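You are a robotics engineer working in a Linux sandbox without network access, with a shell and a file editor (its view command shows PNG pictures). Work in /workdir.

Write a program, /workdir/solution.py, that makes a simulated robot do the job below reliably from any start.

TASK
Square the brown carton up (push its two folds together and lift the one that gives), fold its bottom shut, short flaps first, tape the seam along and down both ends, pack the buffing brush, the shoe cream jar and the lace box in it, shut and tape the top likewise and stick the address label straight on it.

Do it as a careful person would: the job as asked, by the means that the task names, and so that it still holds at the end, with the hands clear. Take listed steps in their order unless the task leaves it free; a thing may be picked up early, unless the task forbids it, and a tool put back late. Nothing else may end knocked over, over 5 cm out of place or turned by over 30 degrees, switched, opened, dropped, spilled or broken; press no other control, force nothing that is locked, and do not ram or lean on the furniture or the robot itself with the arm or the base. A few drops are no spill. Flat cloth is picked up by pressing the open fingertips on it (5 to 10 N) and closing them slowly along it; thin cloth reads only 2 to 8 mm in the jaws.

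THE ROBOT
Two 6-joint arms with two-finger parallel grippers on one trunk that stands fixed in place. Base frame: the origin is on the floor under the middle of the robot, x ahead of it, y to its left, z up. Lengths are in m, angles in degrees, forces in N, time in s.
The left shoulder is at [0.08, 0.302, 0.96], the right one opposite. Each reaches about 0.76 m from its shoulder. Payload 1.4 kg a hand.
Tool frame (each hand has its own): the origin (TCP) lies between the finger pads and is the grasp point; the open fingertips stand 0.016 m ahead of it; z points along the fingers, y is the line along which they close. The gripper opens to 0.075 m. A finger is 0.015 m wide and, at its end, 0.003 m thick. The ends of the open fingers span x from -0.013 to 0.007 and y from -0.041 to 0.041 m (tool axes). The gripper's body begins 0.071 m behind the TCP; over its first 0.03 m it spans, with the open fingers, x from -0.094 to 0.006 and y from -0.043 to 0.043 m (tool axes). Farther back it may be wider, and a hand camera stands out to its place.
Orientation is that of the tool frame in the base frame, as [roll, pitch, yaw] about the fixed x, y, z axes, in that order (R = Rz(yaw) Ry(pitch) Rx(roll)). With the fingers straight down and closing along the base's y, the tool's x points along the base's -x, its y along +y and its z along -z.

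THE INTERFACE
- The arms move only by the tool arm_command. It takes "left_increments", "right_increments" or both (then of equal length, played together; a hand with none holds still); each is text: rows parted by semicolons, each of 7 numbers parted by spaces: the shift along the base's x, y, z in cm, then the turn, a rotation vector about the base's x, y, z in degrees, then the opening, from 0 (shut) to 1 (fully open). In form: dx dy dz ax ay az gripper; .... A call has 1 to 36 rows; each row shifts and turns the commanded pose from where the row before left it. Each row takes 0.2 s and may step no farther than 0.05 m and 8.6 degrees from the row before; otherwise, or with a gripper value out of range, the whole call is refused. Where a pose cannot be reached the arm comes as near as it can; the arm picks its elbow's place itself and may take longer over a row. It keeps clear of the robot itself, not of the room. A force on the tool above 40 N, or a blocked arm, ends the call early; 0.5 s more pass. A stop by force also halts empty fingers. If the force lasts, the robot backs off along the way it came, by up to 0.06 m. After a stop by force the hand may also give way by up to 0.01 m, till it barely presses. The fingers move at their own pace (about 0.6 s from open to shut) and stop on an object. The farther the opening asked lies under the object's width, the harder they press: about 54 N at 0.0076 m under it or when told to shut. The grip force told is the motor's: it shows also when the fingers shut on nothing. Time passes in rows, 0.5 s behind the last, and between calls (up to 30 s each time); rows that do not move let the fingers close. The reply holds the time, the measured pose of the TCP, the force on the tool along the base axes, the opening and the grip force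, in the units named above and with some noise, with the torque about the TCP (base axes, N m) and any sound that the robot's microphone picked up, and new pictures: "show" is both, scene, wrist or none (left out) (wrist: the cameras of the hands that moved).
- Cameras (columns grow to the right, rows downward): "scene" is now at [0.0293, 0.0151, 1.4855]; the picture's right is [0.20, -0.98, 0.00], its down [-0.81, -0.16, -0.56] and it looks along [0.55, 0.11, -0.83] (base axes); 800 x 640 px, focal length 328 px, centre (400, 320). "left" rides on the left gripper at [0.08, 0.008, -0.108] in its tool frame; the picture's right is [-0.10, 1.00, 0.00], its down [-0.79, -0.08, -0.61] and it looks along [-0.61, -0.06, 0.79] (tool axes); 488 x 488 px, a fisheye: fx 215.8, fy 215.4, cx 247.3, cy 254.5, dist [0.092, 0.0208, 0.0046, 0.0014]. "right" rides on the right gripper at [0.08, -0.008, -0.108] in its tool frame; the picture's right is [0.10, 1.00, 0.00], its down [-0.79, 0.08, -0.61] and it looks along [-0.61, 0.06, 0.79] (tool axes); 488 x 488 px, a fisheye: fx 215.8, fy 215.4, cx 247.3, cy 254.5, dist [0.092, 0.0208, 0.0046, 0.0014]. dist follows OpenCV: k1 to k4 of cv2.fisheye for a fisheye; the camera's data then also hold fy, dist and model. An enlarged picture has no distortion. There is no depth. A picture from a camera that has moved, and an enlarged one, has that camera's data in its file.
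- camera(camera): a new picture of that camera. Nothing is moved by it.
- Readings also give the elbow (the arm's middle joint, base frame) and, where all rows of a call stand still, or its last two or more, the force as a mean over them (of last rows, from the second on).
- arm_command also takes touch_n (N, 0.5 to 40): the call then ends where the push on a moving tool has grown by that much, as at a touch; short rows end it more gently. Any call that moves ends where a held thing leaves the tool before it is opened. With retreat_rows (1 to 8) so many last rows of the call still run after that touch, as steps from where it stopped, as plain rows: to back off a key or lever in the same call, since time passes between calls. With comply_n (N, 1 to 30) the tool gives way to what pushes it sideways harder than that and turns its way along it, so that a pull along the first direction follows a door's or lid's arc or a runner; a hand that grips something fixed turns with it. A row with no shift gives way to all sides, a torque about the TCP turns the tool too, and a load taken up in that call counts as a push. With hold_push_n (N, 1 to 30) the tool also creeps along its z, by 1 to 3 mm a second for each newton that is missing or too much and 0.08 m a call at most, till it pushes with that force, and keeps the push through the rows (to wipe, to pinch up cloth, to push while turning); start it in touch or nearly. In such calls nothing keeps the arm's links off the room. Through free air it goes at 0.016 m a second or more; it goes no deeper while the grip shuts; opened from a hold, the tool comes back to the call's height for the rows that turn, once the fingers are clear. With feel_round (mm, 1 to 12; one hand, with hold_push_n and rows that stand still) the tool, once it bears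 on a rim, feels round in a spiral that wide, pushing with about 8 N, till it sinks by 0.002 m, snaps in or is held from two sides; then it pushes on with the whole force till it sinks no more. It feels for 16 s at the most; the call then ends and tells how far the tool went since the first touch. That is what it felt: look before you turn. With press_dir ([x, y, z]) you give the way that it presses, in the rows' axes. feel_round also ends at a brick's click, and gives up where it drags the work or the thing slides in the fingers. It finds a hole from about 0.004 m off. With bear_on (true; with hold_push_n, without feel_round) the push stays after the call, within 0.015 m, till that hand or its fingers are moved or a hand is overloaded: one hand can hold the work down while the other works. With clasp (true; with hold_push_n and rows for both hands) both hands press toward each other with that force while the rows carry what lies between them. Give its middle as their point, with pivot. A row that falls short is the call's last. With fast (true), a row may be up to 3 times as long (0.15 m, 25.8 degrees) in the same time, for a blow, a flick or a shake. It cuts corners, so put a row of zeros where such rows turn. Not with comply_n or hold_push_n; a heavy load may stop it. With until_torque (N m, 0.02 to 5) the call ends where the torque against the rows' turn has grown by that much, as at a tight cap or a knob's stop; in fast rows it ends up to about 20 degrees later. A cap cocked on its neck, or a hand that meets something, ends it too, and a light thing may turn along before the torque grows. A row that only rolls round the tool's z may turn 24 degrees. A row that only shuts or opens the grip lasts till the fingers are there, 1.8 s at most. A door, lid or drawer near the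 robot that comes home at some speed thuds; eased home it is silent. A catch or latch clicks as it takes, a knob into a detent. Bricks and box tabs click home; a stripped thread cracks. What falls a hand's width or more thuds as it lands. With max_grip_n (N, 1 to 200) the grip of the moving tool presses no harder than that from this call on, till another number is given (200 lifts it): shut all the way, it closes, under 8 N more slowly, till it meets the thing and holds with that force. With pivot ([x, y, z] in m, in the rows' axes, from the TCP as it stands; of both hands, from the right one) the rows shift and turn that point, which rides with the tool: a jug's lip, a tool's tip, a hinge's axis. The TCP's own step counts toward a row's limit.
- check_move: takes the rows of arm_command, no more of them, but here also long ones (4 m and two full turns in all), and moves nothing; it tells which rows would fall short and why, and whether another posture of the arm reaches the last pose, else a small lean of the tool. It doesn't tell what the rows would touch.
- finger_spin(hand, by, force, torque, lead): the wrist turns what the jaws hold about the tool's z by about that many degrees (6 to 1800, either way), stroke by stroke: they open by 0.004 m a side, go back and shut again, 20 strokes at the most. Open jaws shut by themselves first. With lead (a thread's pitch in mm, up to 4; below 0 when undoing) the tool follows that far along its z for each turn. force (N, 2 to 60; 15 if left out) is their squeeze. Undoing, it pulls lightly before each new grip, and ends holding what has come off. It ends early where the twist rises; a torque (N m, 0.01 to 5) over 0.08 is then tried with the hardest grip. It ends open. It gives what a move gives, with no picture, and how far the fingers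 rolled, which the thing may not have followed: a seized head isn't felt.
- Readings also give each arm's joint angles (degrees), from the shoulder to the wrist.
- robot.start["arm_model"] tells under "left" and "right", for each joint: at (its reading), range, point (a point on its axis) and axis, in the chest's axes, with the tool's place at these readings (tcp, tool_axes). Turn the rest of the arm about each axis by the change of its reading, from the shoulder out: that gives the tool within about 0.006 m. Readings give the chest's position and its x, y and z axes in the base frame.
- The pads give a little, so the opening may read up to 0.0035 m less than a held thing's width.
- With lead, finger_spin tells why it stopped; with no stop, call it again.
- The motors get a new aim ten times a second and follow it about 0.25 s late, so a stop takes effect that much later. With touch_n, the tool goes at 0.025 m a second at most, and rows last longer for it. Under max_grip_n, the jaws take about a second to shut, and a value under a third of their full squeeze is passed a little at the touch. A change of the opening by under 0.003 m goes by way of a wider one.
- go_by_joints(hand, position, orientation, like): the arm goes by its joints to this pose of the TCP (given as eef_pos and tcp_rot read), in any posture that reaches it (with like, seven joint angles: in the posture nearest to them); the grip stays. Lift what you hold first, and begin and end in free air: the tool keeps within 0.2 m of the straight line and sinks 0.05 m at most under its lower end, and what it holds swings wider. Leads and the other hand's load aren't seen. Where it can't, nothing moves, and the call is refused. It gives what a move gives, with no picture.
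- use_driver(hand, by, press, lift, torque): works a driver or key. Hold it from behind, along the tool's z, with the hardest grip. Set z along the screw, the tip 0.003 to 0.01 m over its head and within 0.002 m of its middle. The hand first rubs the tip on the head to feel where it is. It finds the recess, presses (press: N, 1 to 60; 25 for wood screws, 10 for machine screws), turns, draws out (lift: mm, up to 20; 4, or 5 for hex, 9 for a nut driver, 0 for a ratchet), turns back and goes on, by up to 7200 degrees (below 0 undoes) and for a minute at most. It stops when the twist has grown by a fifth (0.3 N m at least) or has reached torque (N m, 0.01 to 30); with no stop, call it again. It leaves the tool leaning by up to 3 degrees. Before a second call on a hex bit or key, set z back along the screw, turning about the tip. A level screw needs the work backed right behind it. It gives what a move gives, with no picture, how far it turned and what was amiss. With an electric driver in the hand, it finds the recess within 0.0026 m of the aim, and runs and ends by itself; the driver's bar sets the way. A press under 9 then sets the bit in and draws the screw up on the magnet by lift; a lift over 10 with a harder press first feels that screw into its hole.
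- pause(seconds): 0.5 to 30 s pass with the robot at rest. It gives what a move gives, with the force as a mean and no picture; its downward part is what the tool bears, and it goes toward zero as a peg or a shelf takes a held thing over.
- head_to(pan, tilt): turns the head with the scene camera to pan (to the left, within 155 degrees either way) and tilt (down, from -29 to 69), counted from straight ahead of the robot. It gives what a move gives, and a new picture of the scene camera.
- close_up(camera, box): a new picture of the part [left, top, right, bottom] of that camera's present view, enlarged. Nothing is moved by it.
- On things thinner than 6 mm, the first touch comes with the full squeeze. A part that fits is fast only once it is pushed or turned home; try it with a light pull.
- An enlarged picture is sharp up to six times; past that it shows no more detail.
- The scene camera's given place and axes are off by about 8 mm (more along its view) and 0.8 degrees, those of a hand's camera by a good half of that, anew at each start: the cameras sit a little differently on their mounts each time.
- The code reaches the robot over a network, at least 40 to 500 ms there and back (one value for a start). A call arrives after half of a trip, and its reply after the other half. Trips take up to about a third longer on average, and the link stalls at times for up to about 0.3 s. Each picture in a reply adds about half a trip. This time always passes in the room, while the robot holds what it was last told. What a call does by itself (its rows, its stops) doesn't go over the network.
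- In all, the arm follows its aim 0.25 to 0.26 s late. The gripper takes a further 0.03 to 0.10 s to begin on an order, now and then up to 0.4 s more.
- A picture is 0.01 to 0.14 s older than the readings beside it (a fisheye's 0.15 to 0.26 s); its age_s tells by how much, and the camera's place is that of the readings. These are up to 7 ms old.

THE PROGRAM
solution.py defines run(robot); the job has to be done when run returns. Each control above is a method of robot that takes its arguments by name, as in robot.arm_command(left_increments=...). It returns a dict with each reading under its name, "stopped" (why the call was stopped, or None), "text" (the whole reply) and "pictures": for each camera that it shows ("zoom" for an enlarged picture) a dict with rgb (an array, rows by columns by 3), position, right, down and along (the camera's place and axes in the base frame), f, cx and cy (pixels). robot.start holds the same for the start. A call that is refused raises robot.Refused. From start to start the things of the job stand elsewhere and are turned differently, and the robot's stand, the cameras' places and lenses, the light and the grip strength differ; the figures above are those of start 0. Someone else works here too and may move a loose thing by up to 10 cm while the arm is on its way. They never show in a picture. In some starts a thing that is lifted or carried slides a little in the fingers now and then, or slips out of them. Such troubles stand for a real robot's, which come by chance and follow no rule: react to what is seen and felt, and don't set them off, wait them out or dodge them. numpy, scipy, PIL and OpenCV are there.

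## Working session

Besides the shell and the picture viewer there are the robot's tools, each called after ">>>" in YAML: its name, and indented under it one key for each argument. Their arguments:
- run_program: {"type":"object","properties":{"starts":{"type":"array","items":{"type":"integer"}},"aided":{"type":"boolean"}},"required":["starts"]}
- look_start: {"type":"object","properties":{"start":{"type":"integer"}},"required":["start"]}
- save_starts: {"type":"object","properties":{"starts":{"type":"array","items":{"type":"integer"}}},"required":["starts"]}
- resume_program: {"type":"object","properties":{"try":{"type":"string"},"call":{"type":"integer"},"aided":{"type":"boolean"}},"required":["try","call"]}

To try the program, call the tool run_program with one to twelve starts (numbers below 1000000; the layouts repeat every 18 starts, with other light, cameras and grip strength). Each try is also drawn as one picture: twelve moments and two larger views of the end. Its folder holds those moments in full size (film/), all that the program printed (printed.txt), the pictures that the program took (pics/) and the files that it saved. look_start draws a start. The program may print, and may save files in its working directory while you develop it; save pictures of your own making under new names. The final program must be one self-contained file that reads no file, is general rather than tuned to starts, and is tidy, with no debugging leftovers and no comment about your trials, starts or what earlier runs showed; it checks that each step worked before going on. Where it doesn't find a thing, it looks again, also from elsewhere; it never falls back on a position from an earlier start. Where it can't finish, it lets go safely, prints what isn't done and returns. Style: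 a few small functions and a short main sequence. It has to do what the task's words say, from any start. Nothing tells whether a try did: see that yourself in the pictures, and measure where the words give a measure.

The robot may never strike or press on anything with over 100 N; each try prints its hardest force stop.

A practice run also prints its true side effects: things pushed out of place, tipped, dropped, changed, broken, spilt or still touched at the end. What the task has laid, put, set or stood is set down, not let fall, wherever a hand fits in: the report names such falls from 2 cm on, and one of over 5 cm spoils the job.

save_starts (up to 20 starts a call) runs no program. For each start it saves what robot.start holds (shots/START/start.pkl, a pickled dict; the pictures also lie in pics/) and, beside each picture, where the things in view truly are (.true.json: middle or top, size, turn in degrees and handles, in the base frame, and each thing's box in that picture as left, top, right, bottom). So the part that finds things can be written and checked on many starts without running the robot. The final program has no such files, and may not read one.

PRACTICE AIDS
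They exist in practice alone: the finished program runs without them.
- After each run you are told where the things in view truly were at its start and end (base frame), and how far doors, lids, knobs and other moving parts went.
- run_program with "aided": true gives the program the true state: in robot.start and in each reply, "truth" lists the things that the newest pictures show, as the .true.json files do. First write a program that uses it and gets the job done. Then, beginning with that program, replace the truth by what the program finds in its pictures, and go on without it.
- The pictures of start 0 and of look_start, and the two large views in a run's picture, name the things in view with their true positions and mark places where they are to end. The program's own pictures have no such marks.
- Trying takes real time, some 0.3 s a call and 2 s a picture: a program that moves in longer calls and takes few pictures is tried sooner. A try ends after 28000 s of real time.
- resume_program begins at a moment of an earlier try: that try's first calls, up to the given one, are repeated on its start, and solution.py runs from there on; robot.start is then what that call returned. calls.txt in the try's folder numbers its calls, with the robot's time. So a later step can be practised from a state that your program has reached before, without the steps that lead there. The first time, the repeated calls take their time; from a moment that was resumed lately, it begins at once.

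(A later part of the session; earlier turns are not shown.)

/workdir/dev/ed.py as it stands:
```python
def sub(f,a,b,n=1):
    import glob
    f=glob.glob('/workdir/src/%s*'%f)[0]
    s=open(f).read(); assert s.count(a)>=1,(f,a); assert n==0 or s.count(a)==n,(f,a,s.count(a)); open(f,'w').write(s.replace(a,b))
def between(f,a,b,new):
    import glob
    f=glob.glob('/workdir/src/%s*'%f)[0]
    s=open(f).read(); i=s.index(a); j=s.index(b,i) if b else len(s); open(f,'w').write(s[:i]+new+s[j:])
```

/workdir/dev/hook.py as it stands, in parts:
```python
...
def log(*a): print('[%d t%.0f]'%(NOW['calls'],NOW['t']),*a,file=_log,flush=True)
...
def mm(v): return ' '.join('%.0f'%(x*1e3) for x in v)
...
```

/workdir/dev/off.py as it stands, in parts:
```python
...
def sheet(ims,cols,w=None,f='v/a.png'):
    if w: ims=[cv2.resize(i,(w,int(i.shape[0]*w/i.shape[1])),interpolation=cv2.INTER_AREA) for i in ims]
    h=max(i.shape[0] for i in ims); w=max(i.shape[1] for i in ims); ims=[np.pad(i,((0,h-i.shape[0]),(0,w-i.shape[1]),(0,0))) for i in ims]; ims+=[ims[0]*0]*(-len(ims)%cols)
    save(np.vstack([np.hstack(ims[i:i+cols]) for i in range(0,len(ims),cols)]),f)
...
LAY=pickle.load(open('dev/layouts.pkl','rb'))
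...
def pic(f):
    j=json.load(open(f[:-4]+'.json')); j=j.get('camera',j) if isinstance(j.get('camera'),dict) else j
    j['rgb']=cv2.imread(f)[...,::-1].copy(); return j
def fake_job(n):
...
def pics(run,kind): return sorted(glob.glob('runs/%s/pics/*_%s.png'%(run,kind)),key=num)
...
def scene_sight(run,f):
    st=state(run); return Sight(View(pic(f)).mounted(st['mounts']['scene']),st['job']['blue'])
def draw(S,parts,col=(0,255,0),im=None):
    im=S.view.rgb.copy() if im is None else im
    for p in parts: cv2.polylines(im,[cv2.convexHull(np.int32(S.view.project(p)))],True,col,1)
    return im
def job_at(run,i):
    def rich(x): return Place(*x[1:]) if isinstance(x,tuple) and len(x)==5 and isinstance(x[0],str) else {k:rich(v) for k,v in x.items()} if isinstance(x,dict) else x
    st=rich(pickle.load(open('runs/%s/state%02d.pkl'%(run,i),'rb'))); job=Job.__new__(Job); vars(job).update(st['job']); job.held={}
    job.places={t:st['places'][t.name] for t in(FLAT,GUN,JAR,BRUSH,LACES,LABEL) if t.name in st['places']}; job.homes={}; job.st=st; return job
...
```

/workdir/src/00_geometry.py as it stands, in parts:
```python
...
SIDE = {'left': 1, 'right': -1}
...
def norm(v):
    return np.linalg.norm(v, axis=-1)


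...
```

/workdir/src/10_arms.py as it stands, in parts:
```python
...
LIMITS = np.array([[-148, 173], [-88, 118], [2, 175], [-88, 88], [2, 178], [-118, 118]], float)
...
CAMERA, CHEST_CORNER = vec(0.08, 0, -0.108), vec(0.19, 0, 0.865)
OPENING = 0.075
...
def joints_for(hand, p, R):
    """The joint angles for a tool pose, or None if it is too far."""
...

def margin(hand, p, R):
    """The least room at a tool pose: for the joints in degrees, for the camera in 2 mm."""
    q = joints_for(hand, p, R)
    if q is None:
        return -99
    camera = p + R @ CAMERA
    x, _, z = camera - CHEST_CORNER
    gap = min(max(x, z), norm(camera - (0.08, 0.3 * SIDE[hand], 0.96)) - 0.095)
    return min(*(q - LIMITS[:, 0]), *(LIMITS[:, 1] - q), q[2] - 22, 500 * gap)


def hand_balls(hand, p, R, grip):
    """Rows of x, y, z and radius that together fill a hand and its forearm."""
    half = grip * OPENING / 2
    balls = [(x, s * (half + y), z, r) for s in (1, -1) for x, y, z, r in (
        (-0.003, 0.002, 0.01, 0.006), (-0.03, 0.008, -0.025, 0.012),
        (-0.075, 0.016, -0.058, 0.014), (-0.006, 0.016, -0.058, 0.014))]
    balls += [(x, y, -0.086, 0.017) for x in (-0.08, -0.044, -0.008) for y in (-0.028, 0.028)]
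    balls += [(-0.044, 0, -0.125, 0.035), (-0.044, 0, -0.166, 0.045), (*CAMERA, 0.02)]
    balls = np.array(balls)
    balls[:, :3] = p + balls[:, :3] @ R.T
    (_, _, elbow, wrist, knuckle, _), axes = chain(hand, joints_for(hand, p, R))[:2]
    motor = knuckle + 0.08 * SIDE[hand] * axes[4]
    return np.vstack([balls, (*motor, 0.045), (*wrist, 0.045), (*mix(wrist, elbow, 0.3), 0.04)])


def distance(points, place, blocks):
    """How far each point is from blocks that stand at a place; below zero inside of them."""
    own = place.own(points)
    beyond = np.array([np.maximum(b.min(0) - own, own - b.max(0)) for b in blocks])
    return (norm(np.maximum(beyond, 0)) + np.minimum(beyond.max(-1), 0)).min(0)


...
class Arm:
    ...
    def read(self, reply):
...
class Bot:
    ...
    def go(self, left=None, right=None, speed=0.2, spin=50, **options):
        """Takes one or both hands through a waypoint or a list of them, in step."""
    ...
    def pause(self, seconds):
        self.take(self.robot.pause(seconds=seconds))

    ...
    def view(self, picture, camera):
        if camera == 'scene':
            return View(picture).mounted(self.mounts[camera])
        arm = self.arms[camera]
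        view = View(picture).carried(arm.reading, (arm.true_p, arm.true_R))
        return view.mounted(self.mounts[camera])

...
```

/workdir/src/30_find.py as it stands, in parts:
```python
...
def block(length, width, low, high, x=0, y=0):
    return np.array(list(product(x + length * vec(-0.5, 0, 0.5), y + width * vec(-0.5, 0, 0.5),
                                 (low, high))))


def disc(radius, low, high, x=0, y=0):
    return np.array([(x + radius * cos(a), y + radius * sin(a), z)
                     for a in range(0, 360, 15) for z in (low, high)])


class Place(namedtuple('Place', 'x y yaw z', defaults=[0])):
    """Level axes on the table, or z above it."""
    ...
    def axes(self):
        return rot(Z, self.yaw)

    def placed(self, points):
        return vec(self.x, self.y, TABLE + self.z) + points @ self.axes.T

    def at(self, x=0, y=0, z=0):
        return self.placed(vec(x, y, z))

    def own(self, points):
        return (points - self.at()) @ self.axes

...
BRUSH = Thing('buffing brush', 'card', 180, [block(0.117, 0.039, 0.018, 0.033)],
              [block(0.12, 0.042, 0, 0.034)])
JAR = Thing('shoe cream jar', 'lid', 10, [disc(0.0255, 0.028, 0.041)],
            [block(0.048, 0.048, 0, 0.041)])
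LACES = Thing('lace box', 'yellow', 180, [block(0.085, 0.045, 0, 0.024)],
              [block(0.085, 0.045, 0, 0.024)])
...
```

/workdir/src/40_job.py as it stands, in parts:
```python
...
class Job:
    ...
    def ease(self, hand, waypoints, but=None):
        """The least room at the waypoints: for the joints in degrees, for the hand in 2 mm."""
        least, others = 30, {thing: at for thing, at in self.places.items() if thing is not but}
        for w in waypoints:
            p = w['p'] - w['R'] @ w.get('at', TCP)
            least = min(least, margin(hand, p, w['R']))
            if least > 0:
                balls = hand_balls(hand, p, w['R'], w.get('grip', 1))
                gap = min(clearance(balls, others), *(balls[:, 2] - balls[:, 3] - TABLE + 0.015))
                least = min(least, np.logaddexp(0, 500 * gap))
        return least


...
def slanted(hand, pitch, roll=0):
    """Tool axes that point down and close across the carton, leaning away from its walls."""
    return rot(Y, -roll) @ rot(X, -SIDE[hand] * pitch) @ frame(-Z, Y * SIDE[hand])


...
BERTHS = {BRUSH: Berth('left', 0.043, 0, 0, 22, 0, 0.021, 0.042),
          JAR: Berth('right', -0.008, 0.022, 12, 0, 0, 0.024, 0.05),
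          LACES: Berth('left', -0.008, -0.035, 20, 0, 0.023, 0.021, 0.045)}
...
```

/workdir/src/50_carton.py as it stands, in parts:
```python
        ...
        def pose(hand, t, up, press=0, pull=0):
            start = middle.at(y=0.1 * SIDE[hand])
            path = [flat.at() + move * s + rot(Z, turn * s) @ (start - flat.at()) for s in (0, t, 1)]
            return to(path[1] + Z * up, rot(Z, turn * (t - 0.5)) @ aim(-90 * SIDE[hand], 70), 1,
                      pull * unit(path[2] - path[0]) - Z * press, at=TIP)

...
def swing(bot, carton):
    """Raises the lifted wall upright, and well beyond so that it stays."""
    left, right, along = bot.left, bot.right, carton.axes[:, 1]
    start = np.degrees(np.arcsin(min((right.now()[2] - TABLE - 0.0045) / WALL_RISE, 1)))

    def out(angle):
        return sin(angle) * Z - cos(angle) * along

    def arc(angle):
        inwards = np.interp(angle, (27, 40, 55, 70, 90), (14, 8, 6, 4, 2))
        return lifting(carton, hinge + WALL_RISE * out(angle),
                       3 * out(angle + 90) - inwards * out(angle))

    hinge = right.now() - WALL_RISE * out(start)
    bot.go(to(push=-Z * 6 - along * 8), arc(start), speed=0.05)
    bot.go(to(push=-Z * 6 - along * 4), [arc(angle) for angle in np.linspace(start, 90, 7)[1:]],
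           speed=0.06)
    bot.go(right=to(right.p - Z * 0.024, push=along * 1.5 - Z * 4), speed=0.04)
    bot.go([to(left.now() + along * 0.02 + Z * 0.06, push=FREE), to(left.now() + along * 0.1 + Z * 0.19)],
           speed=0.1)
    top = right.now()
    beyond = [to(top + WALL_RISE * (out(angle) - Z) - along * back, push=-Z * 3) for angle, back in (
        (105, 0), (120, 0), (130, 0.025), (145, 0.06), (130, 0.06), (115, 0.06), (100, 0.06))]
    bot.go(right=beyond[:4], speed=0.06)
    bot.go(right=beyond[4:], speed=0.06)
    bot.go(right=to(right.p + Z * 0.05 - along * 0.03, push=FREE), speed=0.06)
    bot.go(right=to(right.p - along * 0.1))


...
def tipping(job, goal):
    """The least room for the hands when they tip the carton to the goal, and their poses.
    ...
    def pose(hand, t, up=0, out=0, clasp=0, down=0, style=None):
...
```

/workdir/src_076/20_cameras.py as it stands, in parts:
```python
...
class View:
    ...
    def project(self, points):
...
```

```bash
cd /workdir && grep -v "drag_flat\|locate\|take_folds" runs/085_start12/log.txt | cut -c1-150
```

```text
[161 t274] == 5 square the carton up real 3
[162 t276]       . square_up:1296 l 306 332 966 lag 3 0 8 g68 | r 312 -324 967 lag -1 -2 5 g48
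[182 t307]       . crack:1255 l 342 129 740 lag 0 -2 2 g0 | r 362 -247 751 lag -4 8 -1 g75
[183 t310]       . crack:1258 r 366 -229 815 lag -4 -9 -9 g75
[184 t310]   peek crack true (365 17 3) z742 tilt 0 Kw:151 lw:29 rw:29 
[185 t311]       . swing:1984 l 341 128 740 lag 1 -2 2 g0 | r 366 -222 823 lag -0 -7 -8 g75
[186 t316]       . swing:1985 l 342 127 741 lag 1 -1 1 g0 | r 361 -90 896 lag 0 -6 -2 g75
[187 t316]   peek up true (364 15 3) z744 tilt 1 Kw:89 lw:91 rw:91 
[188 t318]       . swing:1987 r 361 -88 893 lag 1 -8 -22 g75
[189 t321]       . swing:1988 l 340 227 930 lag -1 0 1 g0
[190 t321]   peek top true (365 15 3) z742 tilt 0 Kw:87 lw:93 rw:93 
[191 t325]       . swing:1993 r 358 -4 852 lag 0 -18 -23 g74
[192 t325]   peek max true (364 -1 3) z742 tilt 0 Kw:45 lw:135 rw:135 
[194 t334]   peek held true (364 -1 3) z742 tilt 0 Kw:45 lw:135 rw:135 
[195 t337]       . swing:1995 r 358 -115 891 lag 4 -4 -1 g75
[196 t337]   peek back true (362 -42 3) z742 tilt 0 Kw:76 lw:104 rw:104 
[197 t339]       . swing:1997 r 359 -115 913 lag 3 -4 -2 g75
[198 t339]   peek free true (361 -42 2) z742 tilt 0 Kw:88 lw:92 rw:92 
[199 t341]       . swing:1998 r 361 -98 897 lag 0 -1 -7 g75
[200 t343]       . swing:1993 r 361 -27 853 lag -2 4 -24 g75
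[201 t343]   peek max true (367 -65 2) z742 tilt 0 Kw:45 lw:135 rw:135 
[202 t347]       . swing:1995 r 359 -113 893 lag 2 -6 -2 g75
[203 t347]   peek back true (360 -83 3) z742 tilt 0 Kw:74 lw:106 rw:106 
[204 t348]       . swing:1997 r 358 -116 913 lag 3 -3 -3 g75
[205 t348]   peek free true (360 -83 3) z742 tilt 0 Kw:87 lw:93 rw:93 
[206 t350]       . swing:1998 r 359 -97 897 lag 1 -3 -7 g75
[207 t352]       . swing:1999 r 360 -128 942 lag 2 -2 -2 g75
[208 t353]       . swing:2000 r 364 -228 943 lag 1 -1 -3 g75
[209 t355]       . square_up:1305 l 313 332 957 lag -2 -0 0 g0 | r 309 -361 958 lag 0 -2 -2 g75
[210 t355]   carton (359 -79 2) [3.] 0.96 0.016 spill 0.01 true (360 -83 3) z742 tilt 0 Kw:88 lw:92 rw:92
[211 t355] DONE true (360 -83 3) z742 tilt 0 Kw:88 lw:92 rw:92 true (482 285 -90) z815 tilt 0 real 141
```

```bash
cd /workdir && python3 - <<'E'
exec(open('/workdir/dev/ed.py').read())
sub('50',"""    bot.go(right=beyond[:4], speed=0.06)
""","""    bot.go(right=beyond[:4], speed=0.06)
    bot.pause(6)
""")
E
python3 - <<'E'
exec(open('/workdir/dev/off.py').read())
import re
ims=[]
for r in (0,6,9,13,1,7):
    run='080_start%d'%r; L=open('runs/%s/log.txt'%run).read().split('\n'); i=[k for k,l in enumerate(L) if 'picked shoe' in l][-1 if r in(1,7) else 0]
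    i=[k for k,l in enumerate(L) if 'picked shoe' in l and k>[j for j,m in enumerate(L) if '== 17' in m][0]][0]
    call=int(L[i+1][1:].split()[0]); fs=[f for f in pics(run,'zoom')]
    calls=open('runs/%s/calls.txt'%run).read().split('\n'); n=sum(1 for c in calls[:call] if 'close_up' in c)
    f=fs[n-1]; print(r,call,f,L[i+1][:100]); ims.append(pic(f)['rgb'])
sheet(ims,3,500)
print([round(LAY[n]['table'][0],3) for n in range(18)])
E
```

```text
0 427 runs/080_start0/pics/472_zoom.png [427 t723]   carton (403 -47 -8) [0. 0. 4. 0.] 0.94 0.012 spill -0.00 true (407 -41 -8) z792 tilt 90
6 464 runs/080_start6/pics/508_zoom.png [464 t762]   carton (403 -48 -6) [ 0. -2.  1. -0.] 0.96 0.011 spill 0.00 true (407 -44 -6) z792 tilt
9 464 runs/080_start9/pics/513_zoom.png [464 t823]   carton (420 -49 -6) [1. 1. 4. 0.] 0.96 0.012 spill 0.00 true (425 -40 -7) z792 tilt 90 
13 432 runs/080_start13/pics/482_zoom.png [432 t797]   carton (382 -52 -6) [1. 0. 3. 3.] 0.96 0.010 spill 0.00 true (388 -47 -6) z792 tilt 90 
1 470 runs/080_start1/pics/514_zoom.png [470 t758]   carton (370 -44 -6) [ 0. -0.  2.  0.] 0.96 0.012 spill 0.00 true (376 -39 -7) z792 tilt
7 452 runs/080_start7/pics/502_zoom.png [452 t908]   carton (365 -50 -6) [ 0.  0.  2. -1.] 0.96 0.010 spill -0.00 true (363 -40 -6) z792 til
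[np.float64(0.3), np.float64(0.228), np.float64(0.261), np.float64(0.306), np.float64(0.205), np.float64(0.33), np.float64(0.3), np.float64(0.19), np.float64(0.29), np.float64(0.259), np.float64(0.191), np.float64(0.19), np.float64(0.069), np.float64(0.201), np.float64(0.303), np.float64(0.3), np.float64(0.229), np.float64(0.235)]
```

View /workdir/v/a.png

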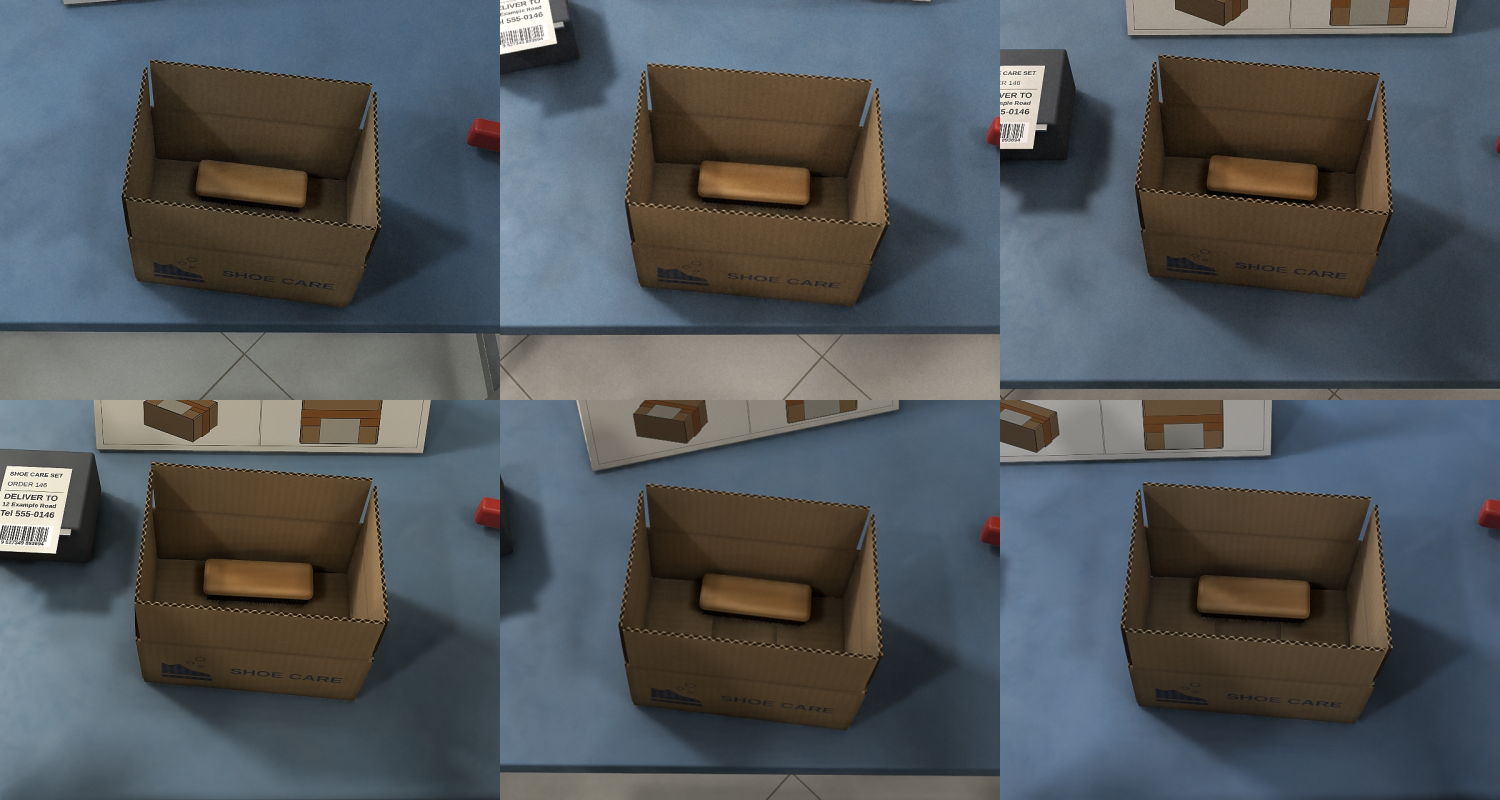

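```bash
cd /workdir && python3 - <<'E'
exec(open('/workdir/dev/off.py').read())
ims=[]
for r,f,c in ((0,472,(.403,-.047,-8)),(6,508,(.403,-.048,-6)),(9,513,(.420,-.049,-6)),(13,482,(.382,-.052,-6)),(1,514,(.370,-.044,-6)),(7,502,(.365,-.050,-6))):
    run='080_start%d'%r; S=scene_sight(run,'runs/%s/pics/%d_zoom.png'%(run,f)); c=Place(*c)
    g=np.float32(S.view.rgb[...,0]); 
    xs=np.arange(-0.01,0.09,0.002); pts=np.array([[c.at(x,y,0.0375) for y in np.arange(-0.03,0.03,0.004)] for x in xs]); px=np.float32(S.view.project(pts)); prof=cv2.remap(g,px,None,cv2.INTER_LINEAR).mean(1)
    on=xs[prof>0.75*prof[xs>0.015].max()]; print(r,(on*1e3).round())
    im=draw(S,[c.placed(block(0.042,0.12,0.0375,0.0375,0.05)),c.placed(disc(0.0255,0.0375,0.0375,-0.008,0.022))]); ims.append(im)
    job=job_at(run,17); job.carton=c
    p=c._replace(z=0.057).at(-0.008,0.022); R=c.axes@slanted('right',12,0); B=hand_balls('right',p,R,0.68); B[:,:3]=c.own(B[:,:3]); print((B[-3:]*1e3).round().tolist())
sheet(ims,3,500)
E
```

```text
0 [18. 20. 22. 24. 26. 28. 30. 32. 34. 36. 38. 40. 42. 44. 46. 48. 50. 52. 54.]
[[45.0, 89.0, 241.0, 45.0], [-16.0, 22.0, 302.0, 45.0], [-62.0, -29.0, 334.0, 40.0]]
6 [20. 22. 24. 26. 28. 30. 32. 34. 36. 38. 40. 42. 44. 46. 48. 50. 52. 54. 56.]
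[[47.0, 87.0, 241.0, 45.0], [-16.0, 22.0, 302.0, 45.0], [-63.0, -27.0, 335.0, 40.0]]
9 [18. 20. 22. 24. 26. 28. 30. 32. 34. 36. 38. 40. 42. 44. 46.]
[[48.0, 86.0, 241.0, 45.0], [-16.0, 23.0, 302.0, 45.0], [-65.0, -26.0, 332.0, 40.0]]
13 [20. 22. 24. 26. 28. 30. 32. 34. 36. 38. 40. 42. 44. 46. 48. 50. 52.]
[[46.0, 89.0, 241.0, 45.0], [-16.0, 22.0, 302.0, 45.0], [-61.0, -27.0, 338.0, 40.0]]
1 [28. 30. 32. 34. 36. 38. 40. 42. 44. 46. 48. 58.]
[[44.0, 90.0, 242.0, 45.0], [-16.0, 22.0, 302.0, 45.0], [-59.0, -29.0, 339.0, 40.0]]
7 [22. 24. 26. 28. 30. 32. 34. 36. 38. 40. 42. 44. 46. 48. 50. 52. 54. 56. 58.]
[[44.0, 90.0, 242.0, 45.0], [-16.0, 22.0, 302.0, 45.0], [-58.0, -28.0, 340.0, 40.0]]
```

```bash
cd /workdir && cat > /tmp/a.py <<'E'
exec(open('/workdir/dev/off.py').read())
H=0.1025+0.0765
walls=[block(0.004,0.227,0,H,s*0.0767) for s in(1,-1)]+[block(0.157,0.004,0,H,0,s*0.112) for s in(1,-1)]
def clr(c,thing,x,y,pitch,roll,z=None,room=0.008):
    b=BERTHS[thing]; z=z or 0.0047+b.height+0.004*(roll>0)
    p=c._replace(z=z).at(x,y); R=c.axes@slanted(b.hand,pitch,roll); m=margin(b.hand,p,R)
    if m<-50: return -1,-1,-1,m
    B=hand_balls(b.hand,p,R,(b.width+room)/OPENING)
    d=[(distance(B[:,:3],c,[w])-B[:,3]).min() for w in walls]
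    return np.round(np.array(d)*1e3),round((distance(B[:,:3],c,[block(0.042,0.12,0,0.039,0.037)])-B[:,3]).min()*1e3),round(m)
c=Place(0.37,-0.045,0)
for x,roll in ((0.043,22),(0.047,22),(0.047,28),(0.05,30)): print('brush',x,roll,clr(c,BRUSH,x,0,0,roll))
for th in (JAR,LACES):
  b=BERTHS[th]
  for x,roll in ((-0.008,0),(-0.02,0),(-0.02,-6),(-0.022,-10),(-0.027,-10),(-0.027,-14)): print(th,x,roll,clr(c,th,x,b.y,b.pitch,roll))
def ways(c,thing,x,y,pitch,roll):
    b=BERTHS[thing]; floor=0.0077+b.height
    W=[(-0.01,0,0.225,pitch+18,22),(0.4*x,0.5*y,0.16,pitch+6,10+0.3*roll),(0.8*x,y,0.11,pitch,0.7*roll),(x,y,floor+0.02,pitch,roll),(x,y,floor,pitch,roll)]
    return [round(margin(b.hand,c._replace(z=w[2]).at(*w[:2]),c.axes@slanted(b.hand,*w[3:]))) for w in W]
for cx,cy,yaw in product((0.36,0.39,0.42),(-0.045,-0.015),(-7,0)):
    c=Place(cx,cy,yaw); print(c[:3],ways(c,BRUSH,0.045,0,0,24),ways(c,JAR,-0.024,0.022,12,-10),ways(c,LACES,-0.024,-0.035,20,-10))
E
python3 /tmp/a.py
```

```text
brush 0.043 22 (array([ -3.,  11.,  10., -21.]), -12, 51)
brush 0.047 22 (array([ -7.,  15.,  10., -21.]), -16, 50)
brush 0.047 28 (array([ -7.,  -1.,  10., -23.]), -14, 56)
brush 0.05 30 (array([ -6.,  -3.,  10., -24.]), -14, 57)
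shoe cream jar -0.008 0 (array([-3.,  8., -3., 11.]), -13, 54)
shoe cream jar -0.02 0 (array([ 6., -4., -4., 11.]), -1, 56)
shoe cream jar -0.02 -6 (array([-13.,   2.,  -9.,  11.]), 0, 49)
shoe cream jar -0.022 -10 (array([-24.,   4., -12.,  11.]), 1, 44)
shoe cream jar -0.027 -10 (array([-21.,  -1., -12.,  11.]), 2, 45)
shoe cream jar -0.027 -14 (array([-32.,   4., -15.,  11.]), -1, 39)
lace box -0.008 0 (array([ 7., 10., 13.,  5.]), -10, 54)
lace box -0.02 0 (array([17., -2., 13.,  5.]), 2, 56)
lace box -0.02 -6 (array([-2.,  4., 13.,  1.]), 3, 49)
lace box -0.022 -10 (array([-13.,   7.,  13.,  -3.]), 2, 44)
lace box -0.027 -10 (array([-10.,   2.,  13.,  -3.]), 2, 45)
lace box -0.027 -14 (array([-22.,   6.,  13.,  -7.]), -1, 40)
(0.36, -0.045, -7) [44, 36, 36, 55, 58] [59, 46, 35, 44, 47] [64, 47, 32, 40, 43]
(0.36, -0.045, 0) [42, 34, 33, 51, 54] [58, 45, 34, 42, 45] [66, 49, 35, 43, 46]
(0.36, -0.015, -7) [46, 40, 41, 60, 64] [59, 44, 33, 41, 44] [64, 49, 35, 43, 46]
(0.36, -0.015, 0) [45, 38, 38, 57, 60] [58, 44, 32, 39, 42] [63, 51, 38, 46, 49]
(0.39, -0.045, -7) [42, 33, 32, 50, 51] [58, 43, 31, 39, 42] [63, 44, 26, 34, 37]
(0.39, -0.045, 0) [41, 31, 29, 46, 47] [57, 43, 30, 37, 40] [65, 46, 29, 37, 40]
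(0.39, -0.015, -7) [44, 38, 38, 58, 61] [58, 42, 29, 36, 39] [62, 46, 30, 38, 41]
(0.39, -0.015, 0) [44, 36, 35, 54, 58] [57, 41, 27, 34, 37] [65, 48, 33, 41, 44]
(0.42, -0.045, -7) [40, 29, 24, 41, 42] [57, 41, 26, 34, 37] [60, 40, 18, 26, 28]
(0.42, -0.045, 0) [39, 27, 18, 37, 38] [56, 40, 25, 32, 35] [63, 42, 21, 27, 29]
(0.42, -0.015, -7) [43, 35, 34, 52, 53] [57, 39, 23, 30, 33] [60, 42, 24, 31, 34]
(0.42, -0.015, 0) [42, 32, 31, 49, 49] [56, 38, 21, 28, 32] [63, 44, 27, 34, 37]
```

```bash
cd /workdir && grep -l "left the tool\|slipped" runs/*/log.txt runs/*/printed.txt 2>/dev/null; grep -B12 -A25 -m1 "left the tool" runs/080_start6/log.txt | cut -c1-210
```

```text
runs/072_start6/log.txt
runs/080_start0/log.txt
runs/080_start6/log.txt
runs/047_start14/printed.txt
runs/048_start14/printed.txt
runs/072_start6/printed.txt
runs/080_start6/printed.txt
[142 t212]       . whole_table:855 l 305 335 977 lag 1 2 1 g75 | r 290 -334 975 lag 0 2 2 g48
[143 t216]       . whole_table:855 l 122 576 978 lag 2 -1 1 g75 | r 109 -571 975 lag -1 1 2 g48
[145 t220]       . whole_table:857 l 306 336 976 lag 0 0 2 g75 | r 291 -333 973 lag -1 1 3 g48
[145 t220]   locate tape gun  (487 -488 -106) 0.91 0.00 true (492 -486 -105) z769 tilt 0
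[145 t220] == 3 make room on the left real 305
[146 t224]       . hover:984 l 422 236 856 lag 1 1 0 g68
[147 t224]       . hover:985 l 422 236 819 lag 2 0 2 g68
[148 t225]       . look_down:972 l 423 237 820 lag 0 -1 1 g68
[150 t226]   locate buffing brush wrist (426 238 34) 0.87 0.00 true (428 230 34) z757 tilt 0
[151 t228]       . take:1000 l 423 239 760 lag 2 -0 1 g68
[152 t229]       . take:1001 l 425 238 760 lag 0 -0 1 g68
[153 t231]       . take:1003 l 426 239 760 lag -0 -1 1 g42
[155 t234]   >> ['stopped in row 5 (left hand): the held thing left the tool; the commanded pose is now the measured one']
[155 t234] FAILED ('stopped in row 5 (left hand): the held thing left the tool; the commanded pose is now the measured one',) [('move', 339), ('go', 330)]
[156 t236]       . pick:1025 l 426 239 856 lag -1 -1 -1 g67
[157 t236]       . pick:1026 l 424 240 854 lag 1 -2 2 g67
[158 t237]       . hover:984 l 424 240 854 lag 1 -2 2 g67
[159 t238]       . hover:985 l 424 240 819 lag 1 -2 2 g67
[160 t239]       . look_down:972 l 424 238 819 lag 1 0 2 g67
[162 t240]   locate buffing brush wrist (422 239 34) 0.87 0.00 true (425 233 34) z757 tilt 0
[163 t242]       . take:1000 l 420 239 760 lag 1 -0 1 g67
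[164 t242]       . take:1001 l 420 239 760 lag 1 -0 1 g67
[165 t245]       . take:1003 l 420 239 760 lag 1 -0 1 g42
[167 t248]       . take:1009 l 422 241 854 lag -0 -2 2 g42
[167 t248]   picked buffing brush gap 0.0416
[168 t252]       . put:1047 l 429 391 780 lag 1 -1 1 g42
[169 t252]       . put:1048 l 428 391 779 lag 2 -1 2 g42
[170 t253]       . put:1051 l 428 390 760 lag 2 -0 -1 g42
[171 t254]       . release:1040 l 436 391 761 lag -6 -1 -2 g68
[172 t255]       . release:1041 l 436 391 761 lag -6 -1 -2 g68
[173 t257]       . put:1054 l 429 391 854 lag 1 -1 2 g68
[173 t257]   put (430 390 95)
[173 t257] == 4 make room on the left real 350
[173 t257] == 5 square the carton up real 350
[174 t261]       . square_up:1296 l 305 337 975 lag 2 0 3 g68 | r 290 -333 977 lag 0 1 -0 g48
[175 t261]   locate flat carton  (513 -1 77) 0.98 0.01 
[177 t265]       . drag_flat:1209 l 447 97 821 lag 1 -1 1 g75 | r 495 -98 825 lag -4 -1 -3 g75
[178 t266]       . drag_flat:1210 l 447 96 762 lag 1 0 0 g75 | r 493 -98 764 lag -1 -0 -2 g75
```

```bash
cd /workdir && grep -B4 -A6 -m1 "left the tool" runs/072_start6/log.txt | cut -c1-210; grep -B2 -A2 -m1 "left the tool\|slipped" runs/047_start14/printed.txt | cut -c1-200; grep -B6 -A3 -m1 "left the tool\|slipped" runs/080_start0/log.txt | cut -c1-200; cat src/20_cameras.py | sed -n 1,165p
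```

```text
[146 t207]   locate buffing brush wrist (422 235 34) 0.98 0.00 true (428 230 34) z757 tilt 0
[147 t208]       . pick:950 l 422 234 762 lag -1 1 -1 g68
[148 t209]       . pick:951 l 421 235 760 lag 0 0 1 g68
[149 t212]       . pick:952 l 421 235 760 lag 0 -0 1 g42
[151 t215]   >> ['stopped in row 5 (left hand): the held thing left the tool; the commanded pose is now the measured one']
[151 t215] FAILED make room   File "solution.py", line 1625, in new    r=old(*a,**k); f(r,*a,**k); return r  File "solution.py", line 343, in send    self.take(self.robot.arm_command(**texts, **options))    ~~~
[151 t215]  l 423 235 858 lag 0 0 0 | r 291 -333 974 lag 0 0 0
[152 t215] true (446 13 77) z742 tilt 0 Kw:178
press C [0.346, -0.095, 0.867] -63.0 90 Kb:58 Kw:92 fb:-14 ft:4 lb:87 lw:88 rb:89 rw:88
        t235 l [0.408 0.03  0.946] lag [ 1.1  0.1 -3.4] [ 2. -1. -0.] F [ 0.  1. 11.] | r [ 0.498 -0.116  0.943] lag [-2.1 -0.2 -2.4] [-0.  1.  0.] F [2. 1. 2.]
   >> t238 ['stopped in row 3 (left hand): the held thing left the tool; the commanded pose is now the measured one']
let go C [0.322, -0.098, 0.866] -63.0 89 Kb:47 Kw:91 fb:-2 ft:2 lb:86 lw:89 rb:87 rw:89
far C [0.315, -0.098, 0.866] -65.0 90 Kb:48 Kt:-2 Kw:90 fb:-2 ft:2 lb:87 lw:90 rb:87 rw:90
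[457 t770]       . back_off:1816 r 380 -355 915 lag -0 -1 -6 g8
[458 t771]       . back_off:1815 l 295 330 974 lag -0 0 0 g50
[459 t772]       . back_off:1816 l 294 330 1000 lag 1 -0 -0 g50
[461 t781]       . set_back:1824 r 383 -363 865 lag -0 -1 -6 g0
[462 t782]       . put:1047 r 387 -364 797 lag -4 1 -13 g0
[463 t783]       . put:1048 r 385 -366 787 lag -3 2 -3 g0
[463 t783] FAILED ('the shoe cream jar has slipped out',) [('let_go', 1837), ('set_back', 1825), ('put', 1049), ('check_hold', 1034)]
[464 t788]       . retire:1829 r 305 -327 972 lag -4 1 2 g0
[465 t789]       . retire:1829 l 294 328 978 lag -0 2 -3 g50
[466 t793]       . hover:984 r 372 -362 864 lag 11 -2 -5 g75

# ---------------------------------------------------------------- the cameras

POSTURES = [(56, 35, 104, -10, 138, -96), (25, 3, 124, 7, 127, -99), (-6, 1, 126, 6, 57, -59),
            (-19, 27, 93, 65, 17, -92), (28, 31, 61, 74, 81, -63), (24, 4, 99, 65, 95, -34),
            (53, 56, 49, 61, 148, 23), (42, 28, 79, 62, 99, 106), (40, 13, 121, 3, 128, 95),
            (14, 22, 142, -57, 72, 62), (22, 29, 108, 2, 54, 102), (13, 0, 118, 40, 46, 98),
            (-30, 14, 136, 28, 19, 77), (21, 45, 76, 46, 30, 31)]
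FINGERS_IN_PICTURE = np.array([(170, 205), (200, 205), (205, 345), (300, 345), (300, 205),
                               (340, 205), (430, 300), (430, 488), (70, 488), (70, 300)])


class View:
    """A picture with its camera's place and lens."""

    def __init__(self, picture, position=None, axes=None):
        self.picture, self.rgb, self.f = picture, picture['rgb'], picture['f']
        self.size = self.rgb.shape[1::-1]
        self.position = np.array(picture['position']) if position is None else position
        given = np.column_stack([picture[axis] for axis in ('right', 'down', 'along')])
        self.axes = given if axes is None else axes
        self.centre = vec(picture['cx'], picture['cy']) - 0.5
        self.scale = vec(self.f, picture.get('fy', self.f))
        self.fisheye = [*picture['dist'][::-1], 1] if 'dist' in picture else None

    def carried(self, old, new):
        """The view with the hand that carries the camera at a new pose in place of the old."""
        turn = new[1] @ old[1].T
        return View(self.picture, new[0] + turn @ (self.position - old[0]), turn @ self.axes)

    def mounted(self, error):
        """The view corrected by a shift and a turn of the camera on its mount."""
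        return View(self.picture, self.position + self.axes @ error[:3],
                    self.axes @ from_rotvec(error[3:6]))

    def project(self, points):
        d = (points - self.position) @ self.axes
        if self.fisheye is None:
            return self.centre + self.scale * d[..., :2] / d[..., 2:]
        r = norm(d[..., :2])[..., None] + 1e-12
        angle = np.arctan2(r, d[..., 2:])
        angle = angle * np.polyval(self.fisheye, angle ** 2)
        return self.centre + self.scale * angle * d[..., :2] / r

    def rays(self, pixels):
        """Unit directions of pixels, in the camera's axes."""
        d = (pixels - self.centre) / self.scale
        r = norm(d)[..., None] + 1e-9
        angle = np.arctan(r)
        if self.fisheye is not None:
            grid = np.linspace(0, 1.4, 400)
            angle = np.interp(r, grid * np.polyval(self.fisheye, grid ** 2), grid)
        return np.concatenate([np.sin(angle) * d / r, np.cos(angle)], -1)


def features(view):
    grey = cv2.cvtColor(view.rgb, cv2.COLOR_RGB2GRAY)
    mask = None
    if view.fisheye is not None:
        mask = cv2.circle(np.zeros_like(grey), tuple(map(int, view.centre)), 262, 255, -1)
        cv2.fillPoly(mask, [FINGERS_IN_PICTURE], 0)
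    sift = cv2.SIFT_create(1300, contrastThreshold=0.015, enable_precise_upscale=True)
    points, looks = sift.detectAndCompute(grey, mask)
    return view.rays(np.array([p.pt for p in points])), np.sqrt(looks / looks.sum(1)[:, None])


def ray_miss(baseline, a, b):
    """The angle in radians by which two rays fail to meet."""
    na, nb = np.cross(baseline, a), np.cross(baseline, b)
    return (na * b).sum(-1) / np.sqrt((na ** 2).sum(-1) + (nb ** 2).sum(-1) + 1e-12)


def shared_features(views):
    """Rows of two view numbers and the two rays to a feature that both views show."""
    found, rows = [features(view) for view in views], []
    for i, j in zip(*np.tril_indices(len(views), -1)):
        baseline = views[j].position - views[i].position
        likeness = found[i][1] @ found[j][1].T
        own, best = np.arange(len(likeness)), likeness.argmax(1)
        first, mutual = likeness[own, best], likeness.argmax(0)[best] == own
        likeness[own, best] = 0
        clear = mutual & (1 - first < 0.64 * (1 - likeness.max(1)))
        a, b = found[i][0][clear], found[j][0][best[clear]]
        near = abs(ray_miss(baseline, a @ views[i].axes.T, b @ views[j].axes.T)) < 0.2
        a, b = a[near], b[near]
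        if len(a) < 12 or norm(baseline) < 0.02:
            continue
        _, good = cv2.findEssentialMat(a[:, :2] / a[:, 2:], b[:, :2] / b[:, 2:], np.eye(3),
                                       cv2.RANSAC, 0.999, 0.006)
        if good is not None and good.sum() >= 12:
            kept = np.flatnonzero(good)
            rows += [(i, j, *a[k], *b[k]) for k in kept[::1 + len(kept) // 60]]
    require(len(rows) > 300, 'the cameras see too little in common')
    return np.array(rows)


def camera_errors(shots):
    """The errors of mounts and joint readings that make all pictures agree, and the points seen.

    A shot is a camera's name, the joint readings of its arm and its view.
    """
    rows = shared_features([view for _, _, view in shots])
    i, j = rows[:, :2].astype(int).T
    of_hand = [0.004] * 3 + [0.4] * 3 + [0.5, 0.5, 0.5, 3, 3, 4, 0.012, 0.012, 0.006]
    spread = np.r_[[0.008] * 3, [0.8] * 3, of_hand, of_hand]
    read = [None if q is None else tool_pose(camera, q) for camera, q, _ in shots]

    def named(x):
        return dict(zip(('scene', *SIDE), np.split(x * spread, [6, 21])))

    def rays(x):
        errors, views = named(x), []
        for (camera, q, view), pose in zip(shots, read):
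            if q is not None:
                p, R = tool_pose(camera, q + errors[camera][6:12])
                view = view.carried(pose, (p + errors[camera][12:], R))
            views.append(view.mounted(errors[camera]))
        places, axes = np.array([v.position for v in views]), np.array([v.axes for v in views])
        return (places[j] - places[i], np.einsum('nij,nj->ni', axes[i], rows[:, 2:5]),
                np.einsum('nij,nj->ni', axes[j], rows[:, 5:]), places[i])

    def misfit(x, scale):
        miss = ray_miss(*rays(x)[:3]) / scale
        return np.r_[0.5 * np.sign(miss) * np.sqrt(np.log1p(miss ** 2)), x]

    x = np.zeros(len(spread))
    for scale in (0.05, 0.015, 0.005, 0.0025):
        x = least_squares(misfit, x, args=(scale,), max_nfev=8, ftol=1e-4).x
    baseline, a, b, origin = rays(x)
    miss, normal = abs(ray_miss(baseline, a, b)), np.cross(a, b)
    require(np.median(miss) < 0.005, 'the pictures do not agree')
    depth = (np.cross(baseline, b) * normal).sum(1) / ((normal ** 2).sum(1) + 1e-12)
    return named(x), (origin + a * depth[:, None])[(miss < 0.004) & (norm(normal) > 0.25)]


def calibrate(bot):
    """Finds the errors of cameras and arms from pictures of the table. Gives the points seen."""
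    bot.travel(READY, READY)
    bot.travel(ASIDE, ASIDE)
    bot.overview = View(bot.robot.head_to(pan=0, tilt=57)['pictures']['scene'])
    views = [bot.overview, bot.look(vec(0.75, -0.04, 0.85), 0.22),
             *(bot.look(vec(0.48, y, TABLE), 0.22) for y in (-0.15, 0.2))]
    shots = [('scene', None, View(view.picture)) for view in views]
    for hand, arm in bot.arms.items():
        bot.travel(**{hand: READY})
        for posture in POSTURES:
            bot.travel(**{hand: vec(*posture)})
            bot.pause(0.5)
            shots.append((hand, arm.read_q, View(bot.robot.camera(camera=hand)['pictures'][hand])))
        bot.travel(**{hand: READY})
        bot.travel(**{hand: ASIDE})
    errors, points = camera_errors(shots)
    correct(bot, errors)
    return points


def correct(bot, errors):
    """Adds errors of the mounts, and for the hands of their arms' readings, to those known."""
    for camera, error in errors.items():
        bot.mounts[camera] = bot.mounts[camera] + error[:6]
    for hand, arm in bot.arms.items():
        arm.error = arm.error + errors[hand][6:]
        arm.read(bot.reply)
        arm.p, arm.R, arm.q = arm.now(), arm.true_R, arm.true_q
```

```bash
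cd /workdir && python3 - <<'E'
exec(open('/workdir/dev/ed.py').read())
between('10','def margin(hand, p, R):','def hand_balls','''def margin(hand, p, R, error=0):
    """The least room at a tool pose: for the joints in degrees, for the camera in 2 mm."""
    q = joints_for(hand, p, R)
    if q is None:
        return -99
    camera = p + R @ CAMERA
    x, _, z = camera - CHEST_CORNER
    gap = min(max(x, z), norm(camera - (0.08, 0.3 * SIDE[hand], 0.96)) - 0.095)
    return min(*(q - error - LIMITS[:, 0]), *(LIMITS[:, 1] - q + error), q[2] - 22, 500 * gap)


''')
sub('40',"least = min(least, margin(hand, p, w['R']))","least = min(least, margin(hand, p, w['R'], self.bot.arms[hand].error[:6]))")
E
cat dev/ed.py; grep -n "def \|error" dev/dry.py 2>/dev/null | head -30; cat dev/dryall.sh
cat >> dev/off.py <<'E'
from types import SimpleNamespace as NS
def _with_bot(f):
    def g(*a):
        job=f(*a); job.bot=NS(arms={h:NS(error=job.st['arms'][h]['error'] if hasattr(job,'st') else np.zeros(9)) for h in SIDE}); return job
    return g
job_at=_with_bot(job_at); _fake=fake_job; fake_job=_with_bot(fake_job)
E
cat > /tmp/a.py <<'E'
exec(open('/workdir/dev/off.py').read())
job=fake_job(1); job.places={}
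for turns in (0,1,2):
  job.turns=turns; print('turns',turns)
  for x in (0.36,0.39,0.42,0.45):
    row=[]
    for y,yaw in product((-0.07,-0.045,-0.015),(-5,0,5)):
        job.carton=Place(x,y,yaw); e,pose,g=tipping(job,job.carton); b=pose.__closure__[0].cell_contents; row.append('%d/%d'%(b['left'][0],b['right'][0]))
    print(x,row)
E
python3 /tmp/a.py
```

```text
def sub(f,a,b,n=1):
    import glob
    f=glob.glob('/workdir/src/%s*'%f)[0]
    s=open(f).read(); assert s.count(a)>=1,(f,a); assert n==0 or s.count(a)==n,(f,a,s.count(a)); open(f,'w').write(s.replace(a,b))
def between(f,a,b,new):
    import glob
    f=glob.glob('/workdir/src/%s*'%f)[0]
    s=open(f).read(); i=s.index(a); j=s.index(b,i) if b else len(s); open(f,'w').write(s[:i]+new+s[j:])
7:def where():
10:def note(kind,val,limit,txt=''):
14:def fread(a,reply):
17:def fcmd(a):
42:def require(c,msg):
44:def carton_near(job):
52:def look_down(job,hand,thing): return job.places[thing]
53:def see_flat(job):
61:def wrapbut(name,which):
63:    def new(job,*a,**k):
68:def put(job,hand,place):
71:def fake_bot():
76:def crack(bot,along,_c=crack):
78:def take_folds(bot,carton,*a,_t=take_folds):
81:def let_go(job): raise Failed('let go')
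82:def see_tipped(job,goal):
86:def slide(job,goal):
cd /workdir; python3 dev/dry.py ${1:-1:99} 0 1 2 3 4 5 6 7 8 > /tmp/d1.txt 2>&1 & python3 dev/dry.py ${1:-1:99} 9 10 11 12 13 14 15 16 17 > /tmp/d2.txt 2>&1; wait
grep -h '^[0-9]' /tmp/d1.txt /tmp/d2.txt | sed 's/flat [0-9]* -[0-9]*//; s/[a-z]*>([-0-9]* [-0-9]* [-0-9]*) //g' | cut -c1-200 | grep 'tip\|slide\|FAIL'; grep -hv '^[0-9]' /tmp/d1.txt /tmp/d2.txt | sort | cut -c1-200
turns 0
0.36 ['8/7', '0/4', '-7/6', '7/7', '6/4', '-1/6', '7/8', '7/5', '6/7']
0.39 ['10/5', '2/5', '-5/2', '7/7', '7/5', '0/2', '7/9', '7/6', '7/6']
0.42 ['12/5', '3/3', '-3/0', '7/5', '9/6', '1/2', '8/8', '7/7', '7/3']
0.45 ['12/7', '5/3', '-2/-4', '7/6', '10/4', '2/-1', '7/7', '8/8', '8/3']
turns 1
0.36 ['8/10', '0/11', '-8/10', '15/9', '6/13', '-2/12', '13/10', '14/13', '5/13']
0.39 ['10/15', '2/12', '-6/9', '15/15', '7/12', '0/11', '14/15', '16/13', '6/14']
0.42 ['12/12', '3/11', '-4/7', '13/14', '8/13', '0/9', '14/16', '15/13', '7/10']
0.45 ['13/13', '5/9', '-2/3', '13/13', '10/11', '2/5', '13/15', '14/14', '8/9']
turns 2
0.36 ['8/12', '0/12', '-9/9', '10/11', '5/10', '-3/10', '10/11', '10/9', '5/10']
0.39 ['10/11', '1/9', '-6/8', '9/11', '7/9', '-1/10', '10/12', '10/9', '6/11']
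0.42 ['11/9', '3/10', '-4/6', '9/9', '8/9', '0/5', '10/11', '9/10', '7/8']
0.45 ['12/10', '4/5', '-2/3', '8/9', '9/9', '1/5', '10/10', '9/10', '8/6']
```

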